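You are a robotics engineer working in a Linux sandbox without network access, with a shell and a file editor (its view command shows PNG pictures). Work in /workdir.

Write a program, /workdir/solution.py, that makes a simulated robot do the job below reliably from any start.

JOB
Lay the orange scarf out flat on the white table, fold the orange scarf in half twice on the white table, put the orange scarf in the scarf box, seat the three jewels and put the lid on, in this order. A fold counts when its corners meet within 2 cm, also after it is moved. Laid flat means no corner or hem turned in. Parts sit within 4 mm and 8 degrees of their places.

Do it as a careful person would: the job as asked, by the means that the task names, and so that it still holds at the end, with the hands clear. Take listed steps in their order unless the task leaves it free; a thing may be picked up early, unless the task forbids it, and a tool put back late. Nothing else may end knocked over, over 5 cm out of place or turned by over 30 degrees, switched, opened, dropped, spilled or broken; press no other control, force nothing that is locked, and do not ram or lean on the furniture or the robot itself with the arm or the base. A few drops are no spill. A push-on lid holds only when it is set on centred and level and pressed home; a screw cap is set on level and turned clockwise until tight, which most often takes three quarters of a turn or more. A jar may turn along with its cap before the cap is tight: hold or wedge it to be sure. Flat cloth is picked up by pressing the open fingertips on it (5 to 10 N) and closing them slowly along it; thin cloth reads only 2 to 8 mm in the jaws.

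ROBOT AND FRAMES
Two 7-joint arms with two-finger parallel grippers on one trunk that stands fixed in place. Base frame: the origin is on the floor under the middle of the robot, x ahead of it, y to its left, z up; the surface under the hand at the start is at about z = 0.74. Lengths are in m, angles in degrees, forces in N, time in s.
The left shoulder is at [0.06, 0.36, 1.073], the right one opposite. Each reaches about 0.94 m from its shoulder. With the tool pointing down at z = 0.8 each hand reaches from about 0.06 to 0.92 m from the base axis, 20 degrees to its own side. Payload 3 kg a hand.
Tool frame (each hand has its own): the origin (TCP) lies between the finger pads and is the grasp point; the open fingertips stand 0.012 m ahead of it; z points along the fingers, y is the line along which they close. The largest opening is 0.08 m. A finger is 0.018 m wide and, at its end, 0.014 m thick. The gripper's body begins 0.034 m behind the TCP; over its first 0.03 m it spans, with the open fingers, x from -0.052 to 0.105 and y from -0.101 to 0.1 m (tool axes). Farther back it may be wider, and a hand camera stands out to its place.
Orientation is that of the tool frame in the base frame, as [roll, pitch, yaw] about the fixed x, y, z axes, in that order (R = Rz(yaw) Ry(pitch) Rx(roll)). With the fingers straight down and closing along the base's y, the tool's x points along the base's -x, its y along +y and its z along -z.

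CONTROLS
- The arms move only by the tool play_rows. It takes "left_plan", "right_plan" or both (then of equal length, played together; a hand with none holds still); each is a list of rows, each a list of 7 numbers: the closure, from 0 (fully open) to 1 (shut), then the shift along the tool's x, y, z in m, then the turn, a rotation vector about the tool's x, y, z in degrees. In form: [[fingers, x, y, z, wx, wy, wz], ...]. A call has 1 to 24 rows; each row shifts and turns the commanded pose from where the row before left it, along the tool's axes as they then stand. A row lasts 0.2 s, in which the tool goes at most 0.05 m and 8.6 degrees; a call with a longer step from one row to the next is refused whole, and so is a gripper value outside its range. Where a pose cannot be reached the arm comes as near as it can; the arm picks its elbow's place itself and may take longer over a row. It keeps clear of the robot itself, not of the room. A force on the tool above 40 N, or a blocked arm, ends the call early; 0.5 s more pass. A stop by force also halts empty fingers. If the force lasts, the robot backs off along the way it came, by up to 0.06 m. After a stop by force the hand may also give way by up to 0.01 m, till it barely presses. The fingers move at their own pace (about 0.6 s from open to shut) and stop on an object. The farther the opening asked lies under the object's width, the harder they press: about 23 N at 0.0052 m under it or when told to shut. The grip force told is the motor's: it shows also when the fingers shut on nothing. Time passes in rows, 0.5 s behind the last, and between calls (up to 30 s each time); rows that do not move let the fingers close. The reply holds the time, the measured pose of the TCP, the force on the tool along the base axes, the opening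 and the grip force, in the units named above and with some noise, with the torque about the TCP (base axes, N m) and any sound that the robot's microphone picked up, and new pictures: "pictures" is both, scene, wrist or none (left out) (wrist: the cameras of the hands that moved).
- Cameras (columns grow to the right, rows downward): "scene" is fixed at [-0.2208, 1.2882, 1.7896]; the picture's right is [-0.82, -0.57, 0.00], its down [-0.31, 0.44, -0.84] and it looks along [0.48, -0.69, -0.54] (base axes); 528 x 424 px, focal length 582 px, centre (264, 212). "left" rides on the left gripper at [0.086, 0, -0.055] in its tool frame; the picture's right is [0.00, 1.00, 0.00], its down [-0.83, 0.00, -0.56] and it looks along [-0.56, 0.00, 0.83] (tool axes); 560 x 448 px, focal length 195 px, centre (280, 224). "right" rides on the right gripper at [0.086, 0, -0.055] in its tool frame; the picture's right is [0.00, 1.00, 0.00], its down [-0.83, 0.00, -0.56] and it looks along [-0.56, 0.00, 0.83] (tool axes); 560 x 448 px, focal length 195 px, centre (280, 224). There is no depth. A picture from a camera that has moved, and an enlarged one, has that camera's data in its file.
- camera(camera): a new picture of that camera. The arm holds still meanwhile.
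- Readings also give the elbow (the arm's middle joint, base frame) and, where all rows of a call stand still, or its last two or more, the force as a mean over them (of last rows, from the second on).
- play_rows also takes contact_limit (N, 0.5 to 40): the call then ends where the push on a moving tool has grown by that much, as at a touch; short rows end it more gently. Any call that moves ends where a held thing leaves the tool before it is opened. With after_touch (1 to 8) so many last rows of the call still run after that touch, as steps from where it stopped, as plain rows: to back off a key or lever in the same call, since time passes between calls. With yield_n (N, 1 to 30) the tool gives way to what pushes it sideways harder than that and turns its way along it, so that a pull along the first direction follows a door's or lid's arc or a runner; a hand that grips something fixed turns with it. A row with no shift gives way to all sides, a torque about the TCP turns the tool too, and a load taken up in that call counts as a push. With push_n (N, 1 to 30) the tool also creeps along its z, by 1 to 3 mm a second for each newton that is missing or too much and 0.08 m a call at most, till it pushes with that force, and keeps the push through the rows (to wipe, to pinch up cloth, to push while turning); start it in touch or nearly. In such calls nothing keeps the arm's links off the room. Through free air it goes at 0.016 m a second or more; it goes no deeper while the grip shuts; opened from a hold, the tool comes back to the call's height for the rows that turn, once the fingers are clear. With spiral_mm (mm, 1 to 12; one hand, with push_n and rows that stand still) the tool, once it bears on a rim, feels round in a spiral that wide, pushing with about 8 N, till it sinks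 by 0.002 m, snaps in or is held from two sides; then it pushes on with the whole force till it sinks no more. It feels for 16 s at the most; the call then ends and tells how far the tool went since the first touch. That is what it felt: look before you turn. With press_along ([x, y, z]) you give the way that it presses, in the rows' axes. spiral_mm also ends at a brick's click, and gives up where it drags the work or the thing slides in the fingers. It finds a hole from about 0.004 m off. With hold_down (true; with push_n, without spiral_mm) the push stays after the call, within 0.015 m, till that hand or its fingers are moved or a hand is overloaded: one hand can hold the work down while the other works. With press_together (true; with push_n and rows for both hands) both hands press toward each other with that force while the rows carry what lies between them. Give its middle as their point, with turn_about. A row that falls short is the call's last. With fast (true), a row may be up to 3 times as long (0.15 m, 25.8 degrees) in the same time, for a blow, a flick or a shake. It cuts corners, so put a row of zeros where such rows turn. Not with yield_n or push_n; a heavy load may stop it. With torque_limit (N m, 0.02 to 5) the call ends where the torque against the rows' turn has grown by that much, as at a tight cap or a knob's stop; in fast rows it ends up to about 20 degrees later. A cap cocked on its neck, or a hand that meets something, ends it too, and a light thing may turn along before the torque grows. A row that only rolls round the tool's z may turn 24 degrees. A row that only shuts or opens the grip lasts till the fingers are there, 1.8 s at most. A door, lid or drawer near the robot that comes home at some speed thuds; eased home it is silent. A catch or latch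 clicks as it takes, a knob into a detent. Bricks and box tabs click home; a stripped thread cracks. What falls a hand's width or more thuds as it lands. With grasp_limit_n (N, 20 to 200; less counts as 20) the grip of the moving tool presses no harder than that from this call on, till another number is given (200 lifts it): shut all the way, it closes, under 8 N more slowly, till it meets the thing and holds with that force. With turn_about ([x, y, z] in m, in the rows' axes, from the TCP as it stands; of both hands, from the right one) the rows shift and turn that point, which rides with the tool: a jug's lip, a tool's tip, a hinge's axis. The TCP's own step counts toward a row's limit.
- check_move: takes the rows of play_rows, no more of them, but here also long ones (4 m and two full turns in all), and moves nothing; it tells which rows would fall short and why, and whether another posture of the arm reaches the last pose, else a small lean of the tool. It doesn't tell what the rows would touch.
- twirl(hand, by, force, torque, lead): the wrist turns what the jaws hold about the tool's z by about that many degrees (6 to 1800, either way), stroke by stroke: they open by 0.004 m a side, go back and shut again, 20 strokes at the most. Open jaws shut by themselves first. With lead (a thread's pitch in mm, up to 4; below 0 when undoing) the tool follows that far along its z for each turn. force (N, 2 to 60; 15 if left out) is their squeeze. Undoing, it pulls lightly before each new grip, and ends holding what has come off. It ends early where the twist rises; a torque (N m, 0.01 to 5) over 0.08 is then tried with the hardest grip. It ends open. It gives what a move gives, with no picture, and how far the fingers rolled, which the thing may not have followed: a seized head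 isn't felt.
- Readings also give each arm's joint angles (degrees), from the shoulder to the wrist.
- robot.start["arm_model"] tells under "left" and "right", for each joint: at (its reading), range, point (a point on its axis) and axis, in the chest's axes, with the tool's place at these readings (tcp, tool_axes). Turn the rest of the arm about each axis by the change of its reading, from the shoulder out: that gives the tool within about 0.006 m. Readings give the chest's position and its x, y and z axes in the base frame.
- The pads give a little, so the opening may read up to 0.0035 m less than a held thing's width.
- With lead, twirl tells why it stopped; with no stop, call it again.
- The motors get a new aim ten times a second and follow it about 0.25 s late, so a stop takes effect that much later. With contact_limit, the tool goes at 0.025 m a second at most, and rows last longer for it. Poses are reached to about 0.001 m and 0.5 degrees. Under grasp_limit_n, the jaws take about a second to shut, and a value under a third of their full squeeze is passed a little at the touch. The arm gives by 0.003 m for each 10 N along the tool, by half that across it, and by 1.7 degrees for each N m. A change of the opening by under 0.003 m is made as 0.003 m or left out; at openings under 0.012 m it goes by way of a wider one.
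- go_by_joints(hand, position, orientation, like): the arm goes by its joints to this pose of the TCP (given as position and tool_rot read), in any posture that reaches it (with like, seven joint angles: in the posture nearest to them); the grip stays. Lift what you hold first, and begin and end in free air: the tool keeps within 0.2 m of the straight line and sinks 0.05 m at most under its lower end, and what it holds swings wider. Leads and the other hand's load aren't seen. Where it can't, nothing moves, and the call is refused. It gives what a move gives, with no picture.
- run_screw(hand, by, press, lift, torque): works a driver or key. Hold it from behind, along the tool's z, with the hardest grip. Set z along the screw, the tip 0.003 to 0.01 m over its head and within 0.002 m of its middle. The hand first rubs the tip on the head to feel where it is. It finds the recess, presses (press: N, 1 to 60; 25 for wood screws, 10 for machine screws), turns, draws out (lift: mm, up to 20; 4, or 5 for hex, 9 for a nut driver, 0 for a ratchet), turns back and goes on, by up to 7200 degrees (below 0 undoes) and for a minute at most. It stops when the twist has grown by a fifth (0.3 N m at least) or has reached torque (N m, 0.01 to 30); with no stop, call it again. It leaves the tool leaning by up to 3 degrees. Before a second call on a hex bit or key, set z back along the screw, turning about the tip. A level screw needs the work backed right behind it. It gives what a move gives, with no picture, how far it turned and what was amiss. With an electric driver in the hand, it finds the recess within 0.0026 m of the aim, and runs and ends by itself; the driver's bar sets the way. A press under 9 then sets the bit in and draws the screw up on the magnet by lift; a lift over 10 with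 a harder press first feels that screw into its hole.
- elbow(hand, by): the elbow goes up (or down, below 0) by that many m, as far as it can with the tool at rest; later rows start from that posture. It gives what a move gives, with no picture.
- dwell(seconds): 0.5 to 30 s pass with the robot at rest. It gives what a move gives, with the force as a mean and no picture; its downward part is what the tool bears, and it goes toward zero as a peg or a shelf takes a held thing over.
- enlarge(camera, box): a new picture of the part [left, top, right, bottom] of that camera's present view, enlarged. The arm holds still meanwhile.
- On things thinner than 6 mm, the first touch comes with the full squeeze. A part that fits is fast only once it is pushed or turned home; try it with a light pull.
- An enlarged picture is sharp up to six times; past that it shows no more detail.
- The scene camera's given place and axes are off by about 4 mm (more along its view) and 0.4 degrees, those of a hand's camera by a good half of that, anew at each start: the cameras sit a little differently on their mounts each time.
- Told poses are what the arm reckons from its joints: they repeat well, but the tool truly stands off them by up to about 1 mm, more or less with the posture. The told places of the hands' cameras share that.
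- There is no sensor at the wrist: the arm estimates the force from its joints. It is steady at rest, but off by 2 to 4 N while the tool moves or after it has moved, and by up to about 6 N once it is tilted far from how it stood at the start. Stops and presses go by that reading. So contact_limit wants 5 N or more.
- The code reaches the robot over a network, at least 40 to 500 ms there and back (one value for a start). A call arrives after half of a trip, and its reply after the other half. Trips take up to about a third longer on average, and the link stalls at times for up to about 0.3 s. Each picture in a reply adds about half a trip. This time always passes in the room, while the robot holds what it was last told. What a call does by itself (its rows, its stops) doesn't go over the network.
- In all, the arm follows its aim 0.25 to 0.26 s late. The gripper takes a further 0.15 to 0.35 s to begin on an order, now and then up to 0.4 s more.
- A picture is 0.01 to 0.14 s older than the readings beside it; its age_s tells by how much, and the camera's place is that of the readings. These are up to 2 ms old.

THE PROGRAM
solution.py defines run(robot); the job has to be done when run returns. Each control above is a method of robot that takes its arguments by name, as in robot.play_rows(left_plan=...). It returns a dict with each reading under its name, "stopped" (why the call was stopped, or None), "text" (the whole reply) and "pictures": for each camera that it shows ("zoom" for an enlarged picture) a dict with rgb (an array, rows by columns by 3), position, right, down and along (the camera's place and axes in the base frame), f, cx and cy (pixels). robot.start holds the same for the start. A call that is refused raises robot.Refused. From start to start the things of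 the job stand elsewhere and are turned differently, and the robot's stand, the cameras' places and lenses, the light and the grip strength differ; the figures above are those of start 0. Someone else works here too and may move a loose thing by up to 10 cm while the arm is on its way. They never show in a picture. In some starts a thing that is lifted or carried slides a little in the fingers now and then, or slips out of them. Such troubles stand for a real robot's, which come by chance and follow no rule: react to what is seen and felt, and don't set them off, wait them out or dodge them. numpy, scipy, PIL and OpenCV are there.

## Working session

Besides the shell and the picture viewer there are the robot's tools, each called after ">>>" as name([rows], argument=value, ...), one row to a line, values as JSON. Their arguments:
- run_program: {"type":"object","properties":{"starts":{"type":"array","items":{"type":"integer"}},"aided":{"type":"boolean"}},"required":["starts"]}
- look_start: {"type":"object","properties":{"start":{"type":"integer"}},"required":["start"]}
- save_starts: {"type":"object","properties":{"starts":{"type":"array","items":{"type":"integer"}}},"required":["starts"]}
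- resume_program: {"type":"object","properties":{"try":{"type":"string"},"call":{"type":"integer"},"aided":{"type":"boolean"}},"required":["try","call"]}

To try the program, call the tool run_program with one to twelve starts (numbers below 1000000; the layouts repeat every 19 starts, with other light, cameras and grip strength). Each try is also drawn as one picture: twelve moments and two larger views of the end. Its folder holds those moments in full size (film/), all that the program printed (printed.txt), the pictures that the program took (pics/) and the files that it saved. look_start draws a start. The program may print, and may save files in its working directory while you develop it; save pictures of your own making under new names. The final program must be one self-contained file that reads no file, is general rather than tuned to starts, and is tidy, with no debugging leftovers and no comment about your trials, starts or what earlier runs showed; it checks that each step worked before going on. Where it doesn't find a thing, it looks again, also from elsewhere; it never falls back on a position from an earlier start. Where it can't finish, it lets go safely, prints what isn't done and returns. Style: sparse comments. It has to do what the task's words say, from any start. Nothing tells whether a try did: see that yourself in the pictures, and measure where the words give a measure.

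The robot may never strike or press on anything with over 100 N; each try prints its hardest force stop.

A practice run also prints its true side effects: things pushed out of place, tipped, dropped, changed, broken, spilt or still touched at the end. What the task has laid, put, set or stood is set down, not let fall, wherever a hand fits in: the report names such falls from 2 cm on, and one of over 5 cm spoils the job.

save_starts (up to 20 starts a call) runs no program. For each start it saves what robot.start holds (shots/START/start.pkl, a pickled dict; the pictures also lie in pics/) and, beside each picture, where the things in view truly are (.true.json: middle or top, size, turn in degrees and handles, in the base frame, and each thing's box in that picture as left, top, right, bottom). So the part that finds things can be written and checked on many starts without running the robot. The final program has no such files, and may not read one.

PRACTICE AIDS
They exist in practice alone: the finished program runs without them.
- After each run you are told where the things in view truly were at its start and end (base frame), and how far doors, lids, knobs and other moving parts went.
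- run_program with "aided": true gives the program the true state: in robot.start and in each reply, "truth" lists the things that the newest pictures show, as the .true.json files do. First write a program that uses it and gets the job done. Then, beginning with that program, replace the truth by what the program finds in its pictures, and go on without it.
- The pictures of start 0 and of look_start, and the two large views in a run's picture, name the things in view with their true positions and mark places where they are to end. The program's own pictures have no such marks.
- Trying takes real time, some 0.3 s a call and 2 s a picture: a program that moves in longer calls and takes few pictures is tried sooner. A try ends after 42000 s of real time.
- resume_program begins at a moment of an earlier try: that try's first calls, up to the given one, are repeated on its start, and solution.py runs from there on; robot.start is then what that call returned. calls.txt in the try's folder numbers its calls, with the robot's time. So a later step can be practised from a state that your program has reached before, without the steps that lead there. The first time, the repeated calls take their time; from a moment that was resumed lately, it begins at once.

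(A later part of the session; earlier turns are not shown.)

```bash
cd /workdir; cat src/c_table.py
```

```text
# ---------------------------------------------------------------- the table and the rigid things

class Bench:
    """Keeps track of what is on the table, and moves the jewels and the lid."""

    WORK_SIZE = np.array([0.46, 0.43])

    def __init__(self, rig):
        self.rig = rig
        self.table = self.edge = self.box = self.lid = self.work = None
        self.jewels, self.held, self.seated, self.closed = {}, {}, [], False
        self.cloth = np.zeros((0, 2))
        self.surveys, self.ring_axis = 0, None

    def survey(self, hands=HANDS):
        """Looks over the table with the free hands, each time from other places."""
        rig = self.rig
        for _ in range(3):
            x, y, z = ((0.54, 0.4, 1.18), (0.5, 0.33, 1.25), (0.58, 0.47, 1.2))[self.surveys % 3]
            self.surveys += 1
            rig.play({hand: dict(z=max(rig.pose[hand][2], 0.9)) for hand in hands},
                     {hand: dict(xy=(x, y * SIDE[hand]), z=z, yaw=0, lean=0, roll=0, gap=OPEN) for hand in hands})
            views = [rig.look(hand) for hand in hands]
            if self.table is None:
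                self.edge = 0.42 + np.mean([table_border(view, Frame((0.42, 0.8 * view.origin[1])), 0.25, 0.2) for view in views])
                end = -0.6 + table_border(views[1], Frame((self.edge + 0.25, -0.6), 90), 0.25, 0.36)
                self.table = Frame(np.array([self.edge, end]) + 0.009 + np.array(TABLE_SIZE) / 2)
            rig.play({hands[0]: dict(y=0.0), **{hand: dict(xy=(0.36, -0.6), z=1.05) for hand in hands[1:]}})
            views.insert(0, rig.look(hands[0]))
            found = {}
            for view in views:
                found.update({name: (frame, view) for name, frame in find_cuboids(view, self.table).items()})
            if 'box' in found and self.box:
                self.box = Frame(found['box'][0].xy, nearest(found['box'][0].yaw, self.box.yaw, 180))
            elif 'box' in found:
                self.box = turned_to_insert(*found['box'][::-1])
            if 'lid' in found:
                self.lid = found['lid'][0]
            if all(name in found or hand not in hands for name, hand in (('box', 'left'), ('lid', 'right'))):
                break
        if self.box is None or self.lid is None:
            raise Trouble('the box or the lid was not found')
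        self.note_small_things(views)
        D.log('survey', self.edge, self.table.xy, 'box', self.box.xy, self.box.yaw, D.true('box'), 'lid', self.lid.xy, self.lid.yaw, D.true('lid'), {n: p.round(3).tolist() for n, p in self.jewels.items()})  #D

    def in_sight(self, view, grid):
        """Which places of the table are not hidden by the box or the lid."""
        pixels = view.pixel(raised(grid, TABLE + 0.016))
        return np.all([frame.distance(view.on_level(pixels, z), size) > 0.004
                       for frame, size, top in ((self.box, BOX_SIZE, BOX_TOP), (self.lid, LID_SIZE, LID_TOP))
                       for z in (TABLE, top)], 0)

    def note_small_things(self, views):
        step = 0.0015
        grid = self.table.grid(TABLE_SIZE, step)
        sightings, cloth = [], np.zeros(grid.shape[:2], bool)
        for view in views:
            for name, points in find_jewels(view, grid, step, allowed=self.in_sight(view, grid)).items():
                sightings.append((-abs(points[:, 1].mean() - view.origin[1]), name, points.mean(0)))
            cloth |= cloth_mask(view.sample(raised(grid, TABLE + 0.005)), step)
        self.jewels.update({name: xy for _, name, xy in sorted(sightings, key=lambda s: s[0]) if name not in self.seated})
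        self.cloth = grid[::4, ::4][cloth[::4, ::4]]

    def level(self, xy):
        """The height of what a jewel would lie on at a place."""
        if self.box.distance(xy, BOX_SIZE) < 0:
            return INSERT_TOP if self.box.local(xy)[1] > 0.078 else TABLE + 0.014
        return LID_TOP if self.lid.distance(xy, LID_SIZE) < 0 else TABLE

    def room(self, points, but=None, within=(0, 0)):
        """The distance from points to the nearest thing; to the rim of the box or the lid if within lies inside it."""
        gaps = [frame.distance(points, size) * np.sign(frame.distance(within, size))
                for name, frame, size in (('box', self.box, BOX_SIZE), ('lid', self.lid, LID_SIZE)) if name != but]
        gaps += [span(points, xy) - WIDTH[name] * 0.6 for name, xy in self.jewels.items() if name != but]
        if len(self.cloth) and but != 'scarf' and self.box.distance(within, BOX_SIZE) > 0:
            gaps.append(cKDTree(self.cloth).query(points)[0])
        return np.min(gaps, 0)

    def finger_room(self, xy, yaw, gap, but):
        across = np.array([-0.016, 0, 0, 0.016]) + gap / 2 * np.array([-1, -1, 1, 1])
        return self.room(Frame(xy, yaw).at(np.array([[-0.01], [0.01]]), across), but, xy).min()

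    def choose_work_area(self):
        """The strip of the table on which the scarf is handled: beside the box, as central as may be."""
        depth, width = self.WORK_SIZE
        outline = self.box.border(BOX_SIZE)
        box_limit = outline[outline[:, 0] < self.edge + depth, 1].min(initial=1) - width / 2
        lid_limit = self.lid.border(LID_SIZE)[:, 1].max() + width / 2
        lane = min(box_limit - 0.002, np.clip(lid_limit + 0.002, 0.0, 0.07))
        self.rig.travel('left', (self.edge + 0.12, lane), 1.13, 0)
        self.edge += table_border(self.rig.look('left'), Frame((self.edge, lane)), 0.5, 0.04)
        self.work = Frame((self.edge + depth / 2, lane))
        D.log('work', self.work.xy, self.edge)  #D

    def in_the_way(self):
        names = [name for name, xy in self.jewels.items() if self.work.distance(xy, self.WORK_SIZE) < 0.025]
        return ['lid'] * bool(self.work.distance(self.lid.border(LID_SIZE), self.WORK_SIZE).min() < -0.008) + names

    def free_spot(self, name, wish, hands, keep_out=False):
        """The free place nearest the wished one, within the reach of these hands; None if there is none."""
        spots = self.table.grid(TABLE_SIZE, 0.015).reshape(-1, 2)
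        spots = spots[np.all([reaches(hand, spots, -0.04) for hand in hands], 0)]
        if name == 'lid':
            shapes = [(yaw, Frame((0, 0), yaw).grid(LID_SIZE + 0.02, 0.025).reshape(-1, 2)) for yaw in (self.lid.yaw, 0, 90)]
        else:
            shapes = [(0, np.array([radius * toward(yaw) for yaw in range(0, 360, 30) for radius in (0.02, 0.05)]))]
        options = []
        for yaw, shape in shapes:
            points = spots[:, None] + shape
            fits = (self.table.distance(points, TABLE_SIZE) < -0.003) & (self.room(points, name) > 0.018)
            if keep_out:
                fits &= self.work.distance(points, self.WORK_SIZE) > 0.005
            options += [Frame(xy, yaw) for xy in spots[fits.all(1)]]
        return min(options, key=lambda frame: span(frame.xy, wish), default=None)

    def grip_yaw(self, hand, name, xy, turn=None):
        """The yaw that leaves the fingers the most room round a jewel, and that room."""
        easy = easy_yaw(hand, xy) + 30 * SIDE[hand]
        yaws = easy + np.arange(-90, 90, 15) if turn is None else nearest(turn, easy, 90) + np.array([-90, 0, 90]) * SIDE[hand]
        leeway = 135 if reaches(hand, xy) else 46
        options = [(yaw, self.finger_room(xy, yaw, WIDTH[name] + 0.016, name)) for yaw in yaws
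                   if abs(yaw - heading(xy - shoulder(hand)) + 0.3 * (leeway - 46) * SIDE[hand]) < leeway]
        return max(options, key=lambda option: min(option[1], 0.015) - 2e-5 * abs(option[0] - easy))

    def close_look(self, hand, name, xy):
        """A jewel's middle and turn, seen from straight above."""
        floor, yaw = self.level(xy), self.grip_yaw(hand, name, xy)[0]
        if not reaches(hand, xy + CAMERA_OFFSET * toward(yaw)):
            yaw = easy_yaw(hand, xy) - 60 * SIDE[hand]
        self.rig.travel(hand, xy + CAMERA_OFFSET * toward(yaw), floor + 0.125, yaw, WIDTH[name] + 0.016)
        view = self.rig.look(hand, around=raised(xy, floor), radius=0.05)
        grid = Frame(xy).grid((0.1, 0.1), 0.0004)
        points = find_jewels(view, grid, 0.0004, floor, floor > TABLE or self.in_sight(view, grid)).get(name)
        D.log('close', name, None if points is None else points.mean(0), None if points is None else rectangle(points, 0)[0].yaw, D.true(name))  #D
        if points is None:
            del self.jewels[name]
            raise Trouble(f'the {name} is not where it was')
        jewel = Frame(points.mean(0), rectangle(points, 0)[0].yaw)
        if name == 'ring':
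            self.ring_axis = axis_if_lying(view, jewel, floor)
        return jewel

    def make_way(self, hand):
        if self.rig.gap[OTHER[hand]] > 0.001:
            self.rig.park(OTHER[hand])

    def locate(self, hand, name):
        self.make_way(hand)
        for _ in range(3):
            guess = self.jewels[name]
            jewel = self.close_look(hand, name, guess)
            self.jewels[name] = jewel.xy
            if span(jewel.xy, guess) < 0.015:
                break
        return jewel

    def take_jewel(self, hand, name, lean=0):
        jewel = self.locate(hand, name)
        lying = name == 'ring' and self.ring_axis is not None
        yaw = self.grip_yaw(hand, name, jewel.xy, jewel.yaw if lying or name == 'square brooch' else None)[0]
        floor = self.level(jewel.xy)
        height = TIP + (0.003 if floor > TABLE else 0.006 if lying else DEPTH[name])
        self.grip_jewel(hand, name, yaw, lean, floor, height)

    def grip_jewel(self, hand, name, yaw, lean, floor, height):
        xy = self.jewels[name]
        self.rig.play({hand: dict(within_reach(hand, xy, floor + height, yaw, lean), z=floor + 0.11)},
                      {hand: dict(z=floor + height + 0.03)})
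        self.grip(hand, name, xy, floor, height)

    def grip(self, hand, name, xy, floor, height):
        """Grips a thing with the tool's middle at this height over what it lies on, and lifts it."""
        rig = self.rig
        if rig.play({hand: dict(xy=xy, z=floor + height), 'step': 0.005}, contact_limit=12):
            raise Trouble(f'the fingers met something above the {name}')
        rig.play({hand: dict(gap=0)}, {'rows': 1})
        D.log('grip', name, rig.width[hand], rig.pose[hand], D.true(name))  #D
        if not -0.007 < rig.width[hand] - WIDTH[name] < 0.003:
            raise Trouble(f'the {name} was missed')
        self.jewels.pop(name, None)
        self.held[hand] = (name, height)
        rig.play({hand: dict(z=floor + height + 0.012), 'step': 0.006}, {hand: dict(z=floor + height + CARRY), 'step': 0.03})

    def has(self, hand):
        return hand in self.held and self.rig.width[hand] > WIDTH[self.held[hand][0]] / 2

    def carry(self, hand, xy, yaw):
        self.rig.play({hand: dict(xy=xy, yaw=yaw), 'step': 0.04})
        if not self.has(hand):
            raise Trouble('something slipped from the fingers')

    def lower(self, hand, xy, yaw, first, last):
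        """Lowers what a hand holds, from the first height on slowly, till it touches; tells whether it did."""
        self.rig.play({hand: dict(xy=xy, yaw=yaw, z=first), 'step': 0.02}, {'rows': 1})
        touched = self.rig.play({hand: dict(xy=xy, yaw=yaw, z=last), 'step': 0.002}, contact_limit=6)
        if not self.has(hand):
            raise Trouble('something slipped from the fingers')
        return bool(touched)

    def release(self, hand):
        name, _ = self.held.pop(hand)
        z = self.rig.pose[hand][2]
        self.rig.play({hand: dict(gap=WIDTH[name] + 0.008)}, {'rows': 2}, {hand: dict(z=z + 0.03), 'step': 0.015})

    def set_down(self, hand, spot):
        name, height = self.held[hand]
        if spot is None:
            raise Trouble(f'there is no free place for the {name}')
        yaw = nearest(spot.yaw, self.rig.pose[hand][3], 180) if name == 'lid' else self.rig.pose[hand][3]
        yaw = nearest(yaw, easy_yaw(hand, spot.xy), 180)
        self.carry(hand, spot.xy, yaw)
        if not self.lower(hand, spot.xy, yaw, TABLE + height + 0.015, TABLE + height - 0.007):
            self.rig.rise(hand, TABLE + height + CARRY)
            raise Trouble(f'the {name} did not touch the table')
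        if name == 'lid':
            self.lid = spot
        else:
            self.jewels[name] = spot.xy
        self.release(hand)
        D.log('set down', name, spot.xy)  #D

    def measure(self, hand, frame, size, top, yaw, z=1.0):
        """The place of the box or the lid, seen from above it."""
        self.rig.travel(hand, frame.xy, z, yaw)
        view = self.rig.look(hand)
        frame = fit_cuboid(view, frame, size, top)
        if frame is None:
            raise Trouble('the box or the lid is not where it was')
        return frame, view

    def look_at_box(self):
        self.box, view = self.measure('left', self.box, BOX_SIZE, BOX_TOP, nearest(self.box.yaw, 0, 90))
        return view

    def take_lid(self, hand):
        self.make_way(hand)
        yaw = nearest(self.lid.yaw, easy_yaw(hand, self.lid.xy), 180)
        self.lid, _ = self.measure(hand, self.lid, LID_SIZE, LID_TOP, yaw)
        D.log('lid', self.lid.xy, self.lid.yaw, D.true('lid'))  #D
        height = LID_TOP - TABLE + TIP + 0.005
        self.rig.play({hand: dict(xy=self.lid.xy, yaw=nearest(self.lid.yaw, yaw, 180), lean=0, roll=0,
                                  z=TABLE + height + 0.03, gap=0.045)})
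        self.grip(hand, 'lid', self.lid.xy, TABLE, height)

    def take_lid_again(self, hand):
        """Feels for the lid under the hand, wherever it rests, and takes it by its knob."""
        rig, height = self.rig, LID_TOP - TABLE + TIP + 0.005
        rig.go(hand, gap=0.06)
        rig.play({hand: dict(z=LID_TOP + TIP - 0.003), 'step': 0.004}, contact_limit=8)
        self.grip(hand, 'lid', rig.pose[hand][:2], rig.pose[hand][2] + 0.005 - height, height)

    def let_go(self, hand):
        """Sets down the jewel or the lid in a hand, if there is one, and lifts the hand clear."""
        rig = self.rig
        if hand in self.held and not self.has(hand):
            name, _ = self.held.pop(hand)
            if name != 'lid':
                self.jewels[name] = rig.pose[hand][:2]
            elif self.box.distance(rig.pose[hand], BOX_SIZE) < 0.19:
                self.take_lid_again(hand)
        if hand in self.held:
            name, height = self.held[hand]
            rig.rise(hand, TABLE + height + CARRY)
            self.set_down(hand, self.free_spot(name, rig.pose[hand][:2], [hand]))
        rig.play({hand: dict(gap=min(OPEN, rig.width[hand] + 0.012))}, {'rows': 2}, grasp_limit_n=200)
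        rig.rise(hand, 0.9)

    def move(self, hand, name, spot):
        if spot is None:
            raise Trouble(f'there is no free place for the {name}')
        if name == 'lid':
            self.take_lid(hand)
        else:
            self.take_jewel(hand, name)
        self.set_down(hand, spot)

    def clear_with_left(self):
        """Takes the jewels that lie free in the work area to beside the box."""
        for name in self.in_the_way():
            if name != 'lid' and reaches('left', self.jewels[name], 0.04) and self.grip_yaw('left', name, self.jewels[name])[1] > 0.008:
                spot = self.free_spot(name, (self.edge, self.box.xy[1] + 0.1), ['left'], True)
                if spot:
                    self.move('left', name, spot)

    def next_to_clear(self):
        """The next thing that the right hand can take out of the work area, and where to."""
        for name in self.in_the_way():
            spot = self.free_spot(name, self.lid.xy if name == 'lid' else (self.edge, self.work.xy[1] - 0.3), ['right'], True)
            if spot and (name == 'lid' or reaches('right', self.jewels[name], 0.07)):
                return name, spot
        return None

    def clear_with_right(self):
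        """Takes the lid and the other jewels out of the work area while the scarf is held aside."""
        for _ in range(4):
            try:
                self.survey(['right'])
                self.cloth = self.cloth[:0]
                while errand := self.next_to_clear():
                    self.move('right', *errand)
                return self.rig.park('right')
            except Trouble as trouble:
                print(f'Trying again: {trouble}.')
                D.trouble(trouble, self.rig)  #D
                self.let_go('right')
        raise Trouble('the work area could not be cleared')

    def calibrate(self, hand, frame, size, top):
        """Finds how a hand's camera sits on its mount, from views of the box's or the lid's outline."""
        self.rig.park(OTHER[hand])
        views = []
        for turn, z in ((80, 1.0), (0, 1.12), (-80, 1.0)):
            frame, view = self.measure(hand, frame, size, top, easy_yaw(hand, frame.xy) + turn * SIDE[hand], z)
            views.append((view, rim_pixels(view, frame, size, top, 0.005)))
        doubt = np.array([0.003] * 3 + [0.006] * 3 + [0.0005] * 2)

        def errors(v):
            parts = [v[:8] / doubt * 0.0005]
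            for view, rim in views:
                view.set_mount(v[:6])
                parts.append(rim_errors(view, rim, Frame(v[8:10], v[10]), size + v[6:8]))
            return np.concatenate(parts)

        fit = least_squares(errors, [0] * 8 + [*frame.xy, frame.yaw], loss='soft_l1', f_scale=0.0005,
                            x_scale=[*doubt, 0.003, 0.003, 0.5])
        D.log('calib', hand, (fit.x * 1000).round(1), np.median(np.abs(fit.fun)) * 1000, D.true('box' if top == BOX_TOP else 'lid'))  #D
        if np.median(np.abs(fit.fun)) > 0.0008:
            raise Trouble('the box or the lid moved while it was measured')
        self.rig.mount[hand] = fit.x[:6]
        return Frame(fit.x[8:10], fit.x[10])

    def prepare(self):
        self.survey()
        if self.work is None:
            self.lid = self.calibrate('right', self.lid, LID_SIZE, LID_TOP)
            self.box = self.calibrate('left', self.box, BOX_SIZE, BOX_TOP)
            self.choose_work_area()

    def search_box(self, name):
        view = self.look_at_box()
        points = find_jewels(view, self.box.grid(BOX_SIZE - 0.012, 0.001), 0.001, BOX_FLOOR).get(name)
        if points is None:
            raise Trouble(f'the {name} was not found')
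        self.jewels[name] = points.mean(0)

    def stand_ring(self):
        """Takes the ring that the left hand holds on its side to an open place, and tips it upright there."""
        spots = self.work.grid((0.3, 0.3), 0.015).reshape(-1, 2)
        self.set_down('left', Frame(max(spots, key=lambda xy: min(self.room(xy), 0.17) - 0.2 * span(xy, (0.5, 0.1)))))
        ring = self.locate('left', 'ring')
        if self.ring_axis is not None:
            yaw = nearest(self.ring_axis, heading(ring.xy - shoulder('left')), 180)
            self.grip_jewel('left', 'ring', yaw, 20, TABLE, 0.018)
            self.rig.go('left', lean=-45)
            self.lower('left', ring.xy, yaw, TABLE + 0.028, TABLE + 0.017)
            self.jewels['ring'] = ring.xy
            self.release('left')

    def bring_to_left(self, name):
        """Sees to it that a thing lies on the bare table where the left hand gets at it."""
        if name != 'lid' and name not in self.jewels:
            self.search_box(name)
        xy = self.lid.xy if name == 'lid' else self.jewels[name]
        if not reaches('left', xy, -0.02) and xy[1] < 0:
            self.move('right', name, self.free_spot(name, (self.edge + 0.15, 0.0), HANDS))
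        elif name != 'lid' and (self.level(xy) > TABLE or not reaches('left', xy)):
            self.move('left', name, self.free_spot(name, (self.edge, xy[1]), ['left']))
        self.rig.park('right')

    def lid_in_hand(self):
        """How far the lid has slid along the left hand's fingers and how far it has turned, by the ribbons on its top."""
        pose, view = self.rig.pose['left'], self.rig.look('left', FULL)
        across, near = np.arange(-0.025, 0.025, 0.0002), np.arange(-0.09, -0.04, 0.004)
        lines = []
        for turn, places in ((0, near), (90, np.r_[near, -near])):
            points = Frame(pose, pose[3] + turn).at(places[:, None], across)
            green = view.sample(raised(points, pose[2] - self.held['left'][1] + LID_TOP - TABLE))[..., 1]
            dark, bright = np.percentile(green, (20, 80), axis=1, keepdims=True)
            ribbon = np.clip(2.5 * (green - dark) / (bright - dark + 1) - 0.75, 0, 1) + 1e-6
            lines.append([*theilslopes(ribbon @ across / ribbon.sum(1), places)[:2], np.median(ribbon.sum(1)) * 0.0002])
        slopes, offsets, widths = np.transpose(lines)
        D.log('ribbon', np.degrees(slopes), offsets, widths, D.true('lid'), pose)  #D
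        if np.ptp(slopes) > 0.03 or np.abs(widths - RIBBON).max() > 0.003:
            raise Trouble('the lid hangs askew in the fingers')
        shift = (CAMERA_OFFSET - offsets[1]) * RIBBON / widths.mean() - CAMERA_OFFSET
        return shift - np.clip(shift, -0.001, 0.001), np.degrees(slopes.mean())

    def insert(self, name, xy, yaw, rim):
        """Puts what the left hand holds into its place; it feels for the pocket if a jewel stays on the rim."""
        rig = self.rig
        on_rim = rim + self.held['left'][1]
        self.carry('left', xy, yaw)
        if name == 'lid':
            shift, turn = self.lid_in_hand()
            xy, yaw = xy - shift * toward(yaw), yaw - turn
        self.lower('left', xy, yaw, on_rim + 0.007, on_rim - DEPTH[name] - 0.003)
        rig.look('left', around=raised(xy, rim), radius=0.05 if name != 'lid' else 0.3); D.log('insert', name, xy, rig.pose['left'], on_rim - rig.pose['left'][2], D.true(name), D.true('box'))  #D
        if name != 'lid' and on_rim - rig.pose['left'][2] < DEPTH[name] - 0.003:
            rig.play({'left': {}, 'rows': 3}, push_n=8, spiral_mm=3.5)
            rig.look('left', around=raised(xy, rim), radius=0.05 if name != 'lid' else 0.3); D.log('spiral', name, rig.pose['left'], on_rim - rig.pose['left'][2], D.true(name), D.true('box'))  #D
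        if on_rim - rig.pose['left'][2] < (0.011 if name == 'lid' else 0.003) or not self.has('left'):
            raise Trouble(f'the {name} did not go into its place')
        self.release('left')

    def press_home(self, name, rim, force):
        """Presses with shut fingers on what is under the left hand; tells by its height whether it is home."""
        rig = self.rig
        home = rim - DEPTH[name] + HEIGHT[name] + TIP
        rig.play({'left': dict(z=home + DEPTH[name] + 0.01)}, {'left': dict(gap=0.002)}, {'left': dict(z=home + DEPTH[name] + 0.002)})
        rig.play({'left': {}, 'rows': 16}, push_n=force)
        error = rig.pose['left'][2] - home
        rig.play({'left': dict(z=home + DEPTH[name] + 0.015), 'step': 0.015})
        rig.look('left', around=raised(rig.pose['left'][:2], rim), radius=0.05 if name != 'lid' else 0.3); D.log('pressed', name, error, D.true(name), D.true('box'))  #D
        return -0.005 < error < 0.0035

    def seat(self, name):
        self.bring_to_left(name)
        yaw = nearest(self.box.yaw + 90, easy_yaw('left', self.box.xy), 180)
        self.box, _ = self.measure('left', self.box, BOX_SIZE, BOX_TOP, yaw, 0.98)
        pocket, yaw, lean = self.box.at(*POCKETS[name]), nearest(self.box.yaw + 90, yaw, 180), 0
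        if not reaches('left', pocket):
            away = heading(pocket - shoulder('left'))
            yaw, lean = nearest(yaw, away, 90) if name == 'square brooch' else away, 8
        D.log('box', self.box.xy, self.box.yaw, D.true('box'))  #D
        self.take_jewel('left', name, lean)
        if name == 'ring' and self.ring_axis is not None:
            self.stand_ring()
            raise Trouble('the ring lay on its side')
        self.insert(name, pocket, yaw, INSERT_TOP)
        self.jewels[name] = self.rig.pose['left'][:2]
        if not self.press_home(name, INSERT_TOP, 8):
            raise Trouble(f'the {name} is not seated')
        del self.jewels[name]
        self.seated.append(name)

    def close_box(self):
        self.bring_to_left('lid')
        yaw = nearest(self.box.yaw, easy_yaw('left', self.box.xy), 180)
        self.box, _ = self.measure('left', self.box, BOX_SIZE, BOX_TOP, yaw)
        self.take_lid('left')
        self.insert('lid', self.box.xy, nearest(self.box.yaw, yaw, 180), BOX_TOP)
        if not self.press_home('lid', BOX_TOP, 18):
            self.take_lid_again('left')
            raise Trouble('the lid is not home')
        self.closed = True
```

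```bash
cd /workdir; sed -n 260,320p src/d_scarf.py; cat src/b_rig.py
```

```text
        """A leg that takes the shut fingertips to a place inside a corner, given as a frame that points outward."""
        yaw = nearest(corner.yaw, easy_yaw(hand, corner.xy) + 55 * SIDE[hand], 180)
        return {hand: dict(xy=drawn_in(hand, corner.at(-back, aside)), z=z + TIP, yaw=yaw, lean=0, roll=0, gap=0.004), 'step': step}

    def touch(self, corners, floor=TABLE):
        """Presses the fingertips lightly on the cloth, well inside these corners; tells at what heights they touch."""
        def leg(z, step):
            return {key: value for hand, corner in corners.items() for key, value in self.over(hand, corner, 0.11, 0, z, step).items()}

        self.rig.play(leg(floor + 0.1, 0.048), leg(floor + 0.009, 0.025))
        self.rig.play({**{hand: {} for hand in corners}, 'rows': 7}, push_n=6)
        D.log('touch', {hand: round((self.rig.pose[hand][2] - TIP - floor) * 1000, 1) for hand in corners}, [D.last.get(hand + '_contact_force', [0] * 3)[2] for hand in corners])  #D
        return {hand: self.rig.pose[hand][2] - TIP for hand in corners}

    def wipe(self, hand, corners, layers, starts=((0.06, 0),), floor=TABLE):
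        """Wipes the curl out of a hand's corner from within, with fingertips that glide just above the cloth.

        If the other hand has a corner too, it holds the scarf down there.
        """
        corner = corners[hand]
        strokes = [((back, aside), (0.005 + abs(aside) / 10, -aside / 10)) for back, aside in starts]
        strokes = [stroke for stroke in strokes
                   if self.bench.room(corner.at(*(np.linspace(*stroke, 12) * (-1, 1)).T), 'scarf', corner.at(-0.11, 0)).min() > 0.028]
        if not strokes:
            return
        z = self.touch(corners, floor)[hand] + 0.001 + 0.0007 * layers
        self.rig.go(hand, z=z + TIP + 0.035)
        legs = []
        for start, end in strokes:
            legs += [self.over(hand, corner, *start, z + 0.035, 0.045), self.over(hand, corner, *start, z, 0.012),
                     self.over(hand, corner, *end, z, 0.01), {'rows': 1}, self.over(hand, corner, *end, z + 0.035, 0.035)]
        self.rig.play(*legs)
        D.log('wiped', hand, len(strokes), D.last.get(OTHER[hand] + '_contact_force'))  #D
        self.rig.play({hand: dict(z=floor + 0.11) for hand in corners})

    def smooth(self, sheet, keys):
        """Wipes these corners of the spread scarf."""
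        for pair in ((Sheet.NEAR_LEFT, Sheet.FAR_RIGHT), (Sheet.FAR_LEFT, Sheet.NEAR_RIGHT)):
            self.rig.park('right')
            corners = {hand: sheet.pointing(key) for hand, key in zip(HANDS, pair)}
            for hand, key in zip(HANDS, pair):
                if key in keys:
                    self.wipe(hand, corners, 1, ((0.07, 0), (0.088, 0.068), (0.088, -0.068)))
        return self.watch()

    def slide(self, frames, spots, gap):
        """Presses on the scarf and slides it from the first frame through the others.

        Each hand's spot is its place and its yaw in those frames. Of two hands the left one leans,
        to keep its camera above the box and, when they have turned far, its wrist off the other arm.
        """
        rig = self.rig

        def pose(frame, a, b, yaw):
            lean = np.interp(frame.yaw, (35, 75), (-5, 15)) if b > 0 else 0
            return dict(xy=frame.at(a, b) - TIP * np.sin(np.radians(lean)) * toward(frame.yaw + yaw), yaw=frame.yaw + yaw, lean=lean)

        first, *stages = [{hand: pose(frame, *spot) for hand, spot in spots.items()} for frame in frames]
        rig.play({hand: dict(first[hand], z=0.84, roll=0, gap=gap) for hand in spots},
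                 {**{hand: dict(z=TABLE + TIP + 0.02) for hand in spots}, 'step': 0.035},
                 {**{hand: dict(z=TABLE + TIP + 0.004) for hand in spots}, 'step': 0.006})


# ---------------------------------------------------------------- arms

class Rig:
    """Moves the hands and takes pictures.

    A pose is x, y, z, yaw, lean, roll and the gap of the jaws. With the three angles at zero the
    fingers point down and the camera is on the robot's side; lean tips the hand over its camera.
    """

    KEYS = ('x', 'y', 'z', 'yaw', 'lean', 'roll', 'gap')

    def __init__(self, robot):
        self.robot = robot
        self.pose, self.axes, self.width, self.joints, self.white = {}, {}, {}, {}, {}
        self.mount = {hand: np.zeros(6) for hand in HANDS}
        self.read(robot.start)
        if not self.pose: self.read(robot.dwell(seconds=0.5))  #D
        self.gap = dict(self.width)
        self.gap = {h: 0 if w < 0.01 else w for h, w in self.width.items()}  #D

    def read(self, reply):
        D.reply(reply)  #D
        for hand in HANDS:
            if hand + '_position' not in reply: continue  #D
            position = np.array(reply[hand + '_position'], float)
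            turn = Rotation.from_euler('xyz', reply[hand + '_tool_rot'], degrees=True)
            yaw, roll, pitch = turn.as_euler('ZXY', degrees=True)
            before = self.pose[hand][3] if hand in self.pose else easy_yaw(hand, position)
            self.pose[hand] = np.array([*position, nearest(yaw, before), 180 - pitch % 360, roll])
            self.axes[hand] = turn.as_matrix()
            self.width[hand], self.joints[hand] = reply[hand + '_grip_width'], reply[hand + '_joint angles']
        return reply

    def changed(self, pose, target):
        pose = pose.copy()
        for key, value in target.items():
            pose[slice(2) if key == 'xy' else self.KEYS.index(key)] = value
        return pose

    def plan(self, legs):
        hands = [hand for hand in HANDS if any(hand in leg for leg in legs)]
        now = {hand: np.append(self.pose[hand], self.gap[hand]) for hand in hands}
        axes = dict(self.axes)
        rows, poses = {hand: [] for hand in hands}, {hand: [] for hand in hands}
        for leg in legs:
            change, count = {}, leg.get('rows', 1)
            for hand in hands:
                change[hand] = move = self.changed(now[hand], leg.get(hand, {})) - now[hand]
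                count = max(count, np.linalg.norm(move[:3]) / leg.get('step', 0.048),
                            np.hypot(abs(move[3]) + abs(move[5]), move[4]) / 8.3)
            count = int(np.ceil(count - 1e-6))
            for hand in hands:
                for _ in range(count):
                    now[hand] = now[hand] + change[hand] / count
                    turned = tool_axes(now[hand])
                    shift = axes[hand].T @ change[hand][:3] / count
                    turn = Rotation.from_matrix(axes[hand].T @ turned).as_rotvec(degrees=True)
                    rows[hand].append([float(v) for v in (np.clip(1 - now[hand][6] / OPEN, 0, 1), *shift, *turn)])
                    poses[hand].append(now[hand])
                    axes[hand] = turned
        return rows, poses

    def send(self, rows, goals, **options):
        try:
            reply = self.robot.play_rows(**{f'{hand}_plan': plan for hand, plan in rows.items()}, **options)
        except self.robot.Refused as refusal:
            raise Trouble(f'a move was refused ({refusal})') from refusal
        for hand, goal in goals.items():
            self.pose[hand][3] = (self.pose[hand][3] + goal[3]) / 2  # the yaw is counted on through a half turn
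            self.gap[hand] = round(max(goal[6], 0.0), 5)
        return self.read(reply)['stopped']

    def off_by(self, goals):
        errors = np.abs([self.pose[hand] - goal[:6] for hand, goal in goals.items()])
        return max(errors[:, :3].max(), errors[:, 3:].max() / 400)

    def play(self, *legs, **options):
        """Plays legs of the form {hand: {key: value}, 'step': m a row, 'rows': at least so many}.

        With options a stop is an outcome and is returned; without, a stop or a missed pose is a Trouble.
        """
        rows, poses = self.plan(legs)
        total = len(next(iter(rows.values())))
        for first in range(0, total, 24):
            last = min(first + 24, total) - 1
            goals = {hand: poses[hand][last] for hand in rows}
            stopped = self.send({hand: plan[first:last + 1] for hand, plan in rows.items()}, goals, **options)
            if not stopped and 'push_n' not in options and 0.008 < self.off_by(goals) < 0.04:
                rest, _ = self.plan([{hand: dict(zip(self.KEYS, goal)) for hand, goal in goals.items()}])
                stopped = self.send(rest, goals, **options)
            if stopped and options:
                return stopped
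            if stopped:
                raise Trouble(stopped)
            if 'push_n' not in options and self.off_by(goals) > 0.012:
                raise Trouble('a hand did not reach its pose')
        return None

    def go(self, hand, **target):
        self.play({hand: target})

    def rise(self, hand, z):
        if self.pose[hand][2] < z - 0.005:
            self.go(hand, z=z)

    def swing(self, hand, like, **target):
        """Takes a hand by its joints through the air to a pose, in the posture nearest the given one."""
        goal = self.changed(np.append(self.pose[hand], self.gap[hand]), target)
        turn = Rotation.from_matrix(tool_axes(goal)).as_euler('xyz', degrees=True)
        before = self.joints[hand]  #D
        try:
            reply = self.robot.go_by_joints(hand=hand, position=goal[:3].tolist(), orientation=turn.tolist(),
                                            like=[float(angle) for angle in like])
        except self.robot.Refused as refusal:
            raise Trouble(f'the {hand} arm could not change its posture ({refusal})') from refusal
        self.pose[hand][3] = goal[3]
        if self.read(reply)['stopped']:
            raise Trouble(reply['stopped'])
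        D.log('swing', hand, np.array(before).astype(int), np.array(self.joints[hand]).astype(int))  #D

    def twisted(self, hand):
        """Whether the elbow has swung far round or the wrist has flipped over."""
        joints = self.joints[hand]
        return abs(joints[0] + SIDE[hand] * heading(self.pose[hand][:2] - shoulder(hand))) > 70 or abs(joints[4]) > 80

    def untwist(self, hand):
        """Brings an arm with an empty hand back to its ordinary posture, high over the table's edge."""
        if not self.twisted(hand):
            return
        x, y, z = self.pose[hand][:3]
        try:
            self.play(*[{hand: leg} for leg in (dict(z=0.87), dict(x=max(x, 0.5), z=0.96)) if leg['z'] > z] or [{hand: {}}])
        except Trouble:
            if self.pose[hand][2] < 0.87:
                raise
        self.swing(hand, [0, 0, 0, 140, 0, 55, 0], xy=(0.52, 0.34 * SIDE[hand]), z=1.05, yaw=0, lean=0, roll=0)

    def travel(self, hand, xy, z, yaw, gap=OPEN):
        """Takes an empty hand over the things on the table to a pose."""
        self.untwist(hand)
        legs = [{hand: dict(z=0.87)}] if self.pose[hand][2] < 0.86 else []
        self.play(*legs, {hand: dict(within_reach(hand, xy, z, yaw), gap=gap)})

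    def park(self, *hands):
        for hand in hands:
            self.untwist(hand)
        goal = {hand: dict(xy=(0.36, 0.6 * SIDE[hand]), z=1.05, yaw=0, lean=0, roll=0, gap=OPEN) for hand in hands
                if span(self.pose[hand], (0.36, 0.6 * SIDE[hand])) > 0.02}
        low = {hand: dict(z=0.9) for hand in goal if self.pose[hand][2] < 0.87}
        if goal:
            self.play(*([low] if low else []), goal)

    def look(self, hand, box=WIDE, around=None, radius=0.0):
        """An enlarged picture of a part of the hand camera's view, or of a ball round a point."""
        if around is not None:
            local = self.axes[hand].T @ (around - self.pose[hand][:3]) - (CAMERA_OFFSET, 0, -0.055)
            right, down, along = local[1], local @ (-0.83, 0, -0.56), local @ (-0.56, 0, 0.83)
            half = np.clip(230 * radius / along, 40, 224) * np.array([1.25, 1.0])
            middle = np.clip(np.array([280, 224]) + 195 * np.array([right, down]) / along, half, (560, 448) - half)
            box = (*(middle - half), *(middle + half))
        picture = self.robot.enlarge(camera=hand, box=[int(v) for v in box])
        D.picture(picture, hand, self)  #D
        picture = picture['pictures']['zoom']
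        if hand not in self.white:
            self.white[hand] = table_white(picture)
        return View(picture, self.white[hand], self.mount[hand])
```

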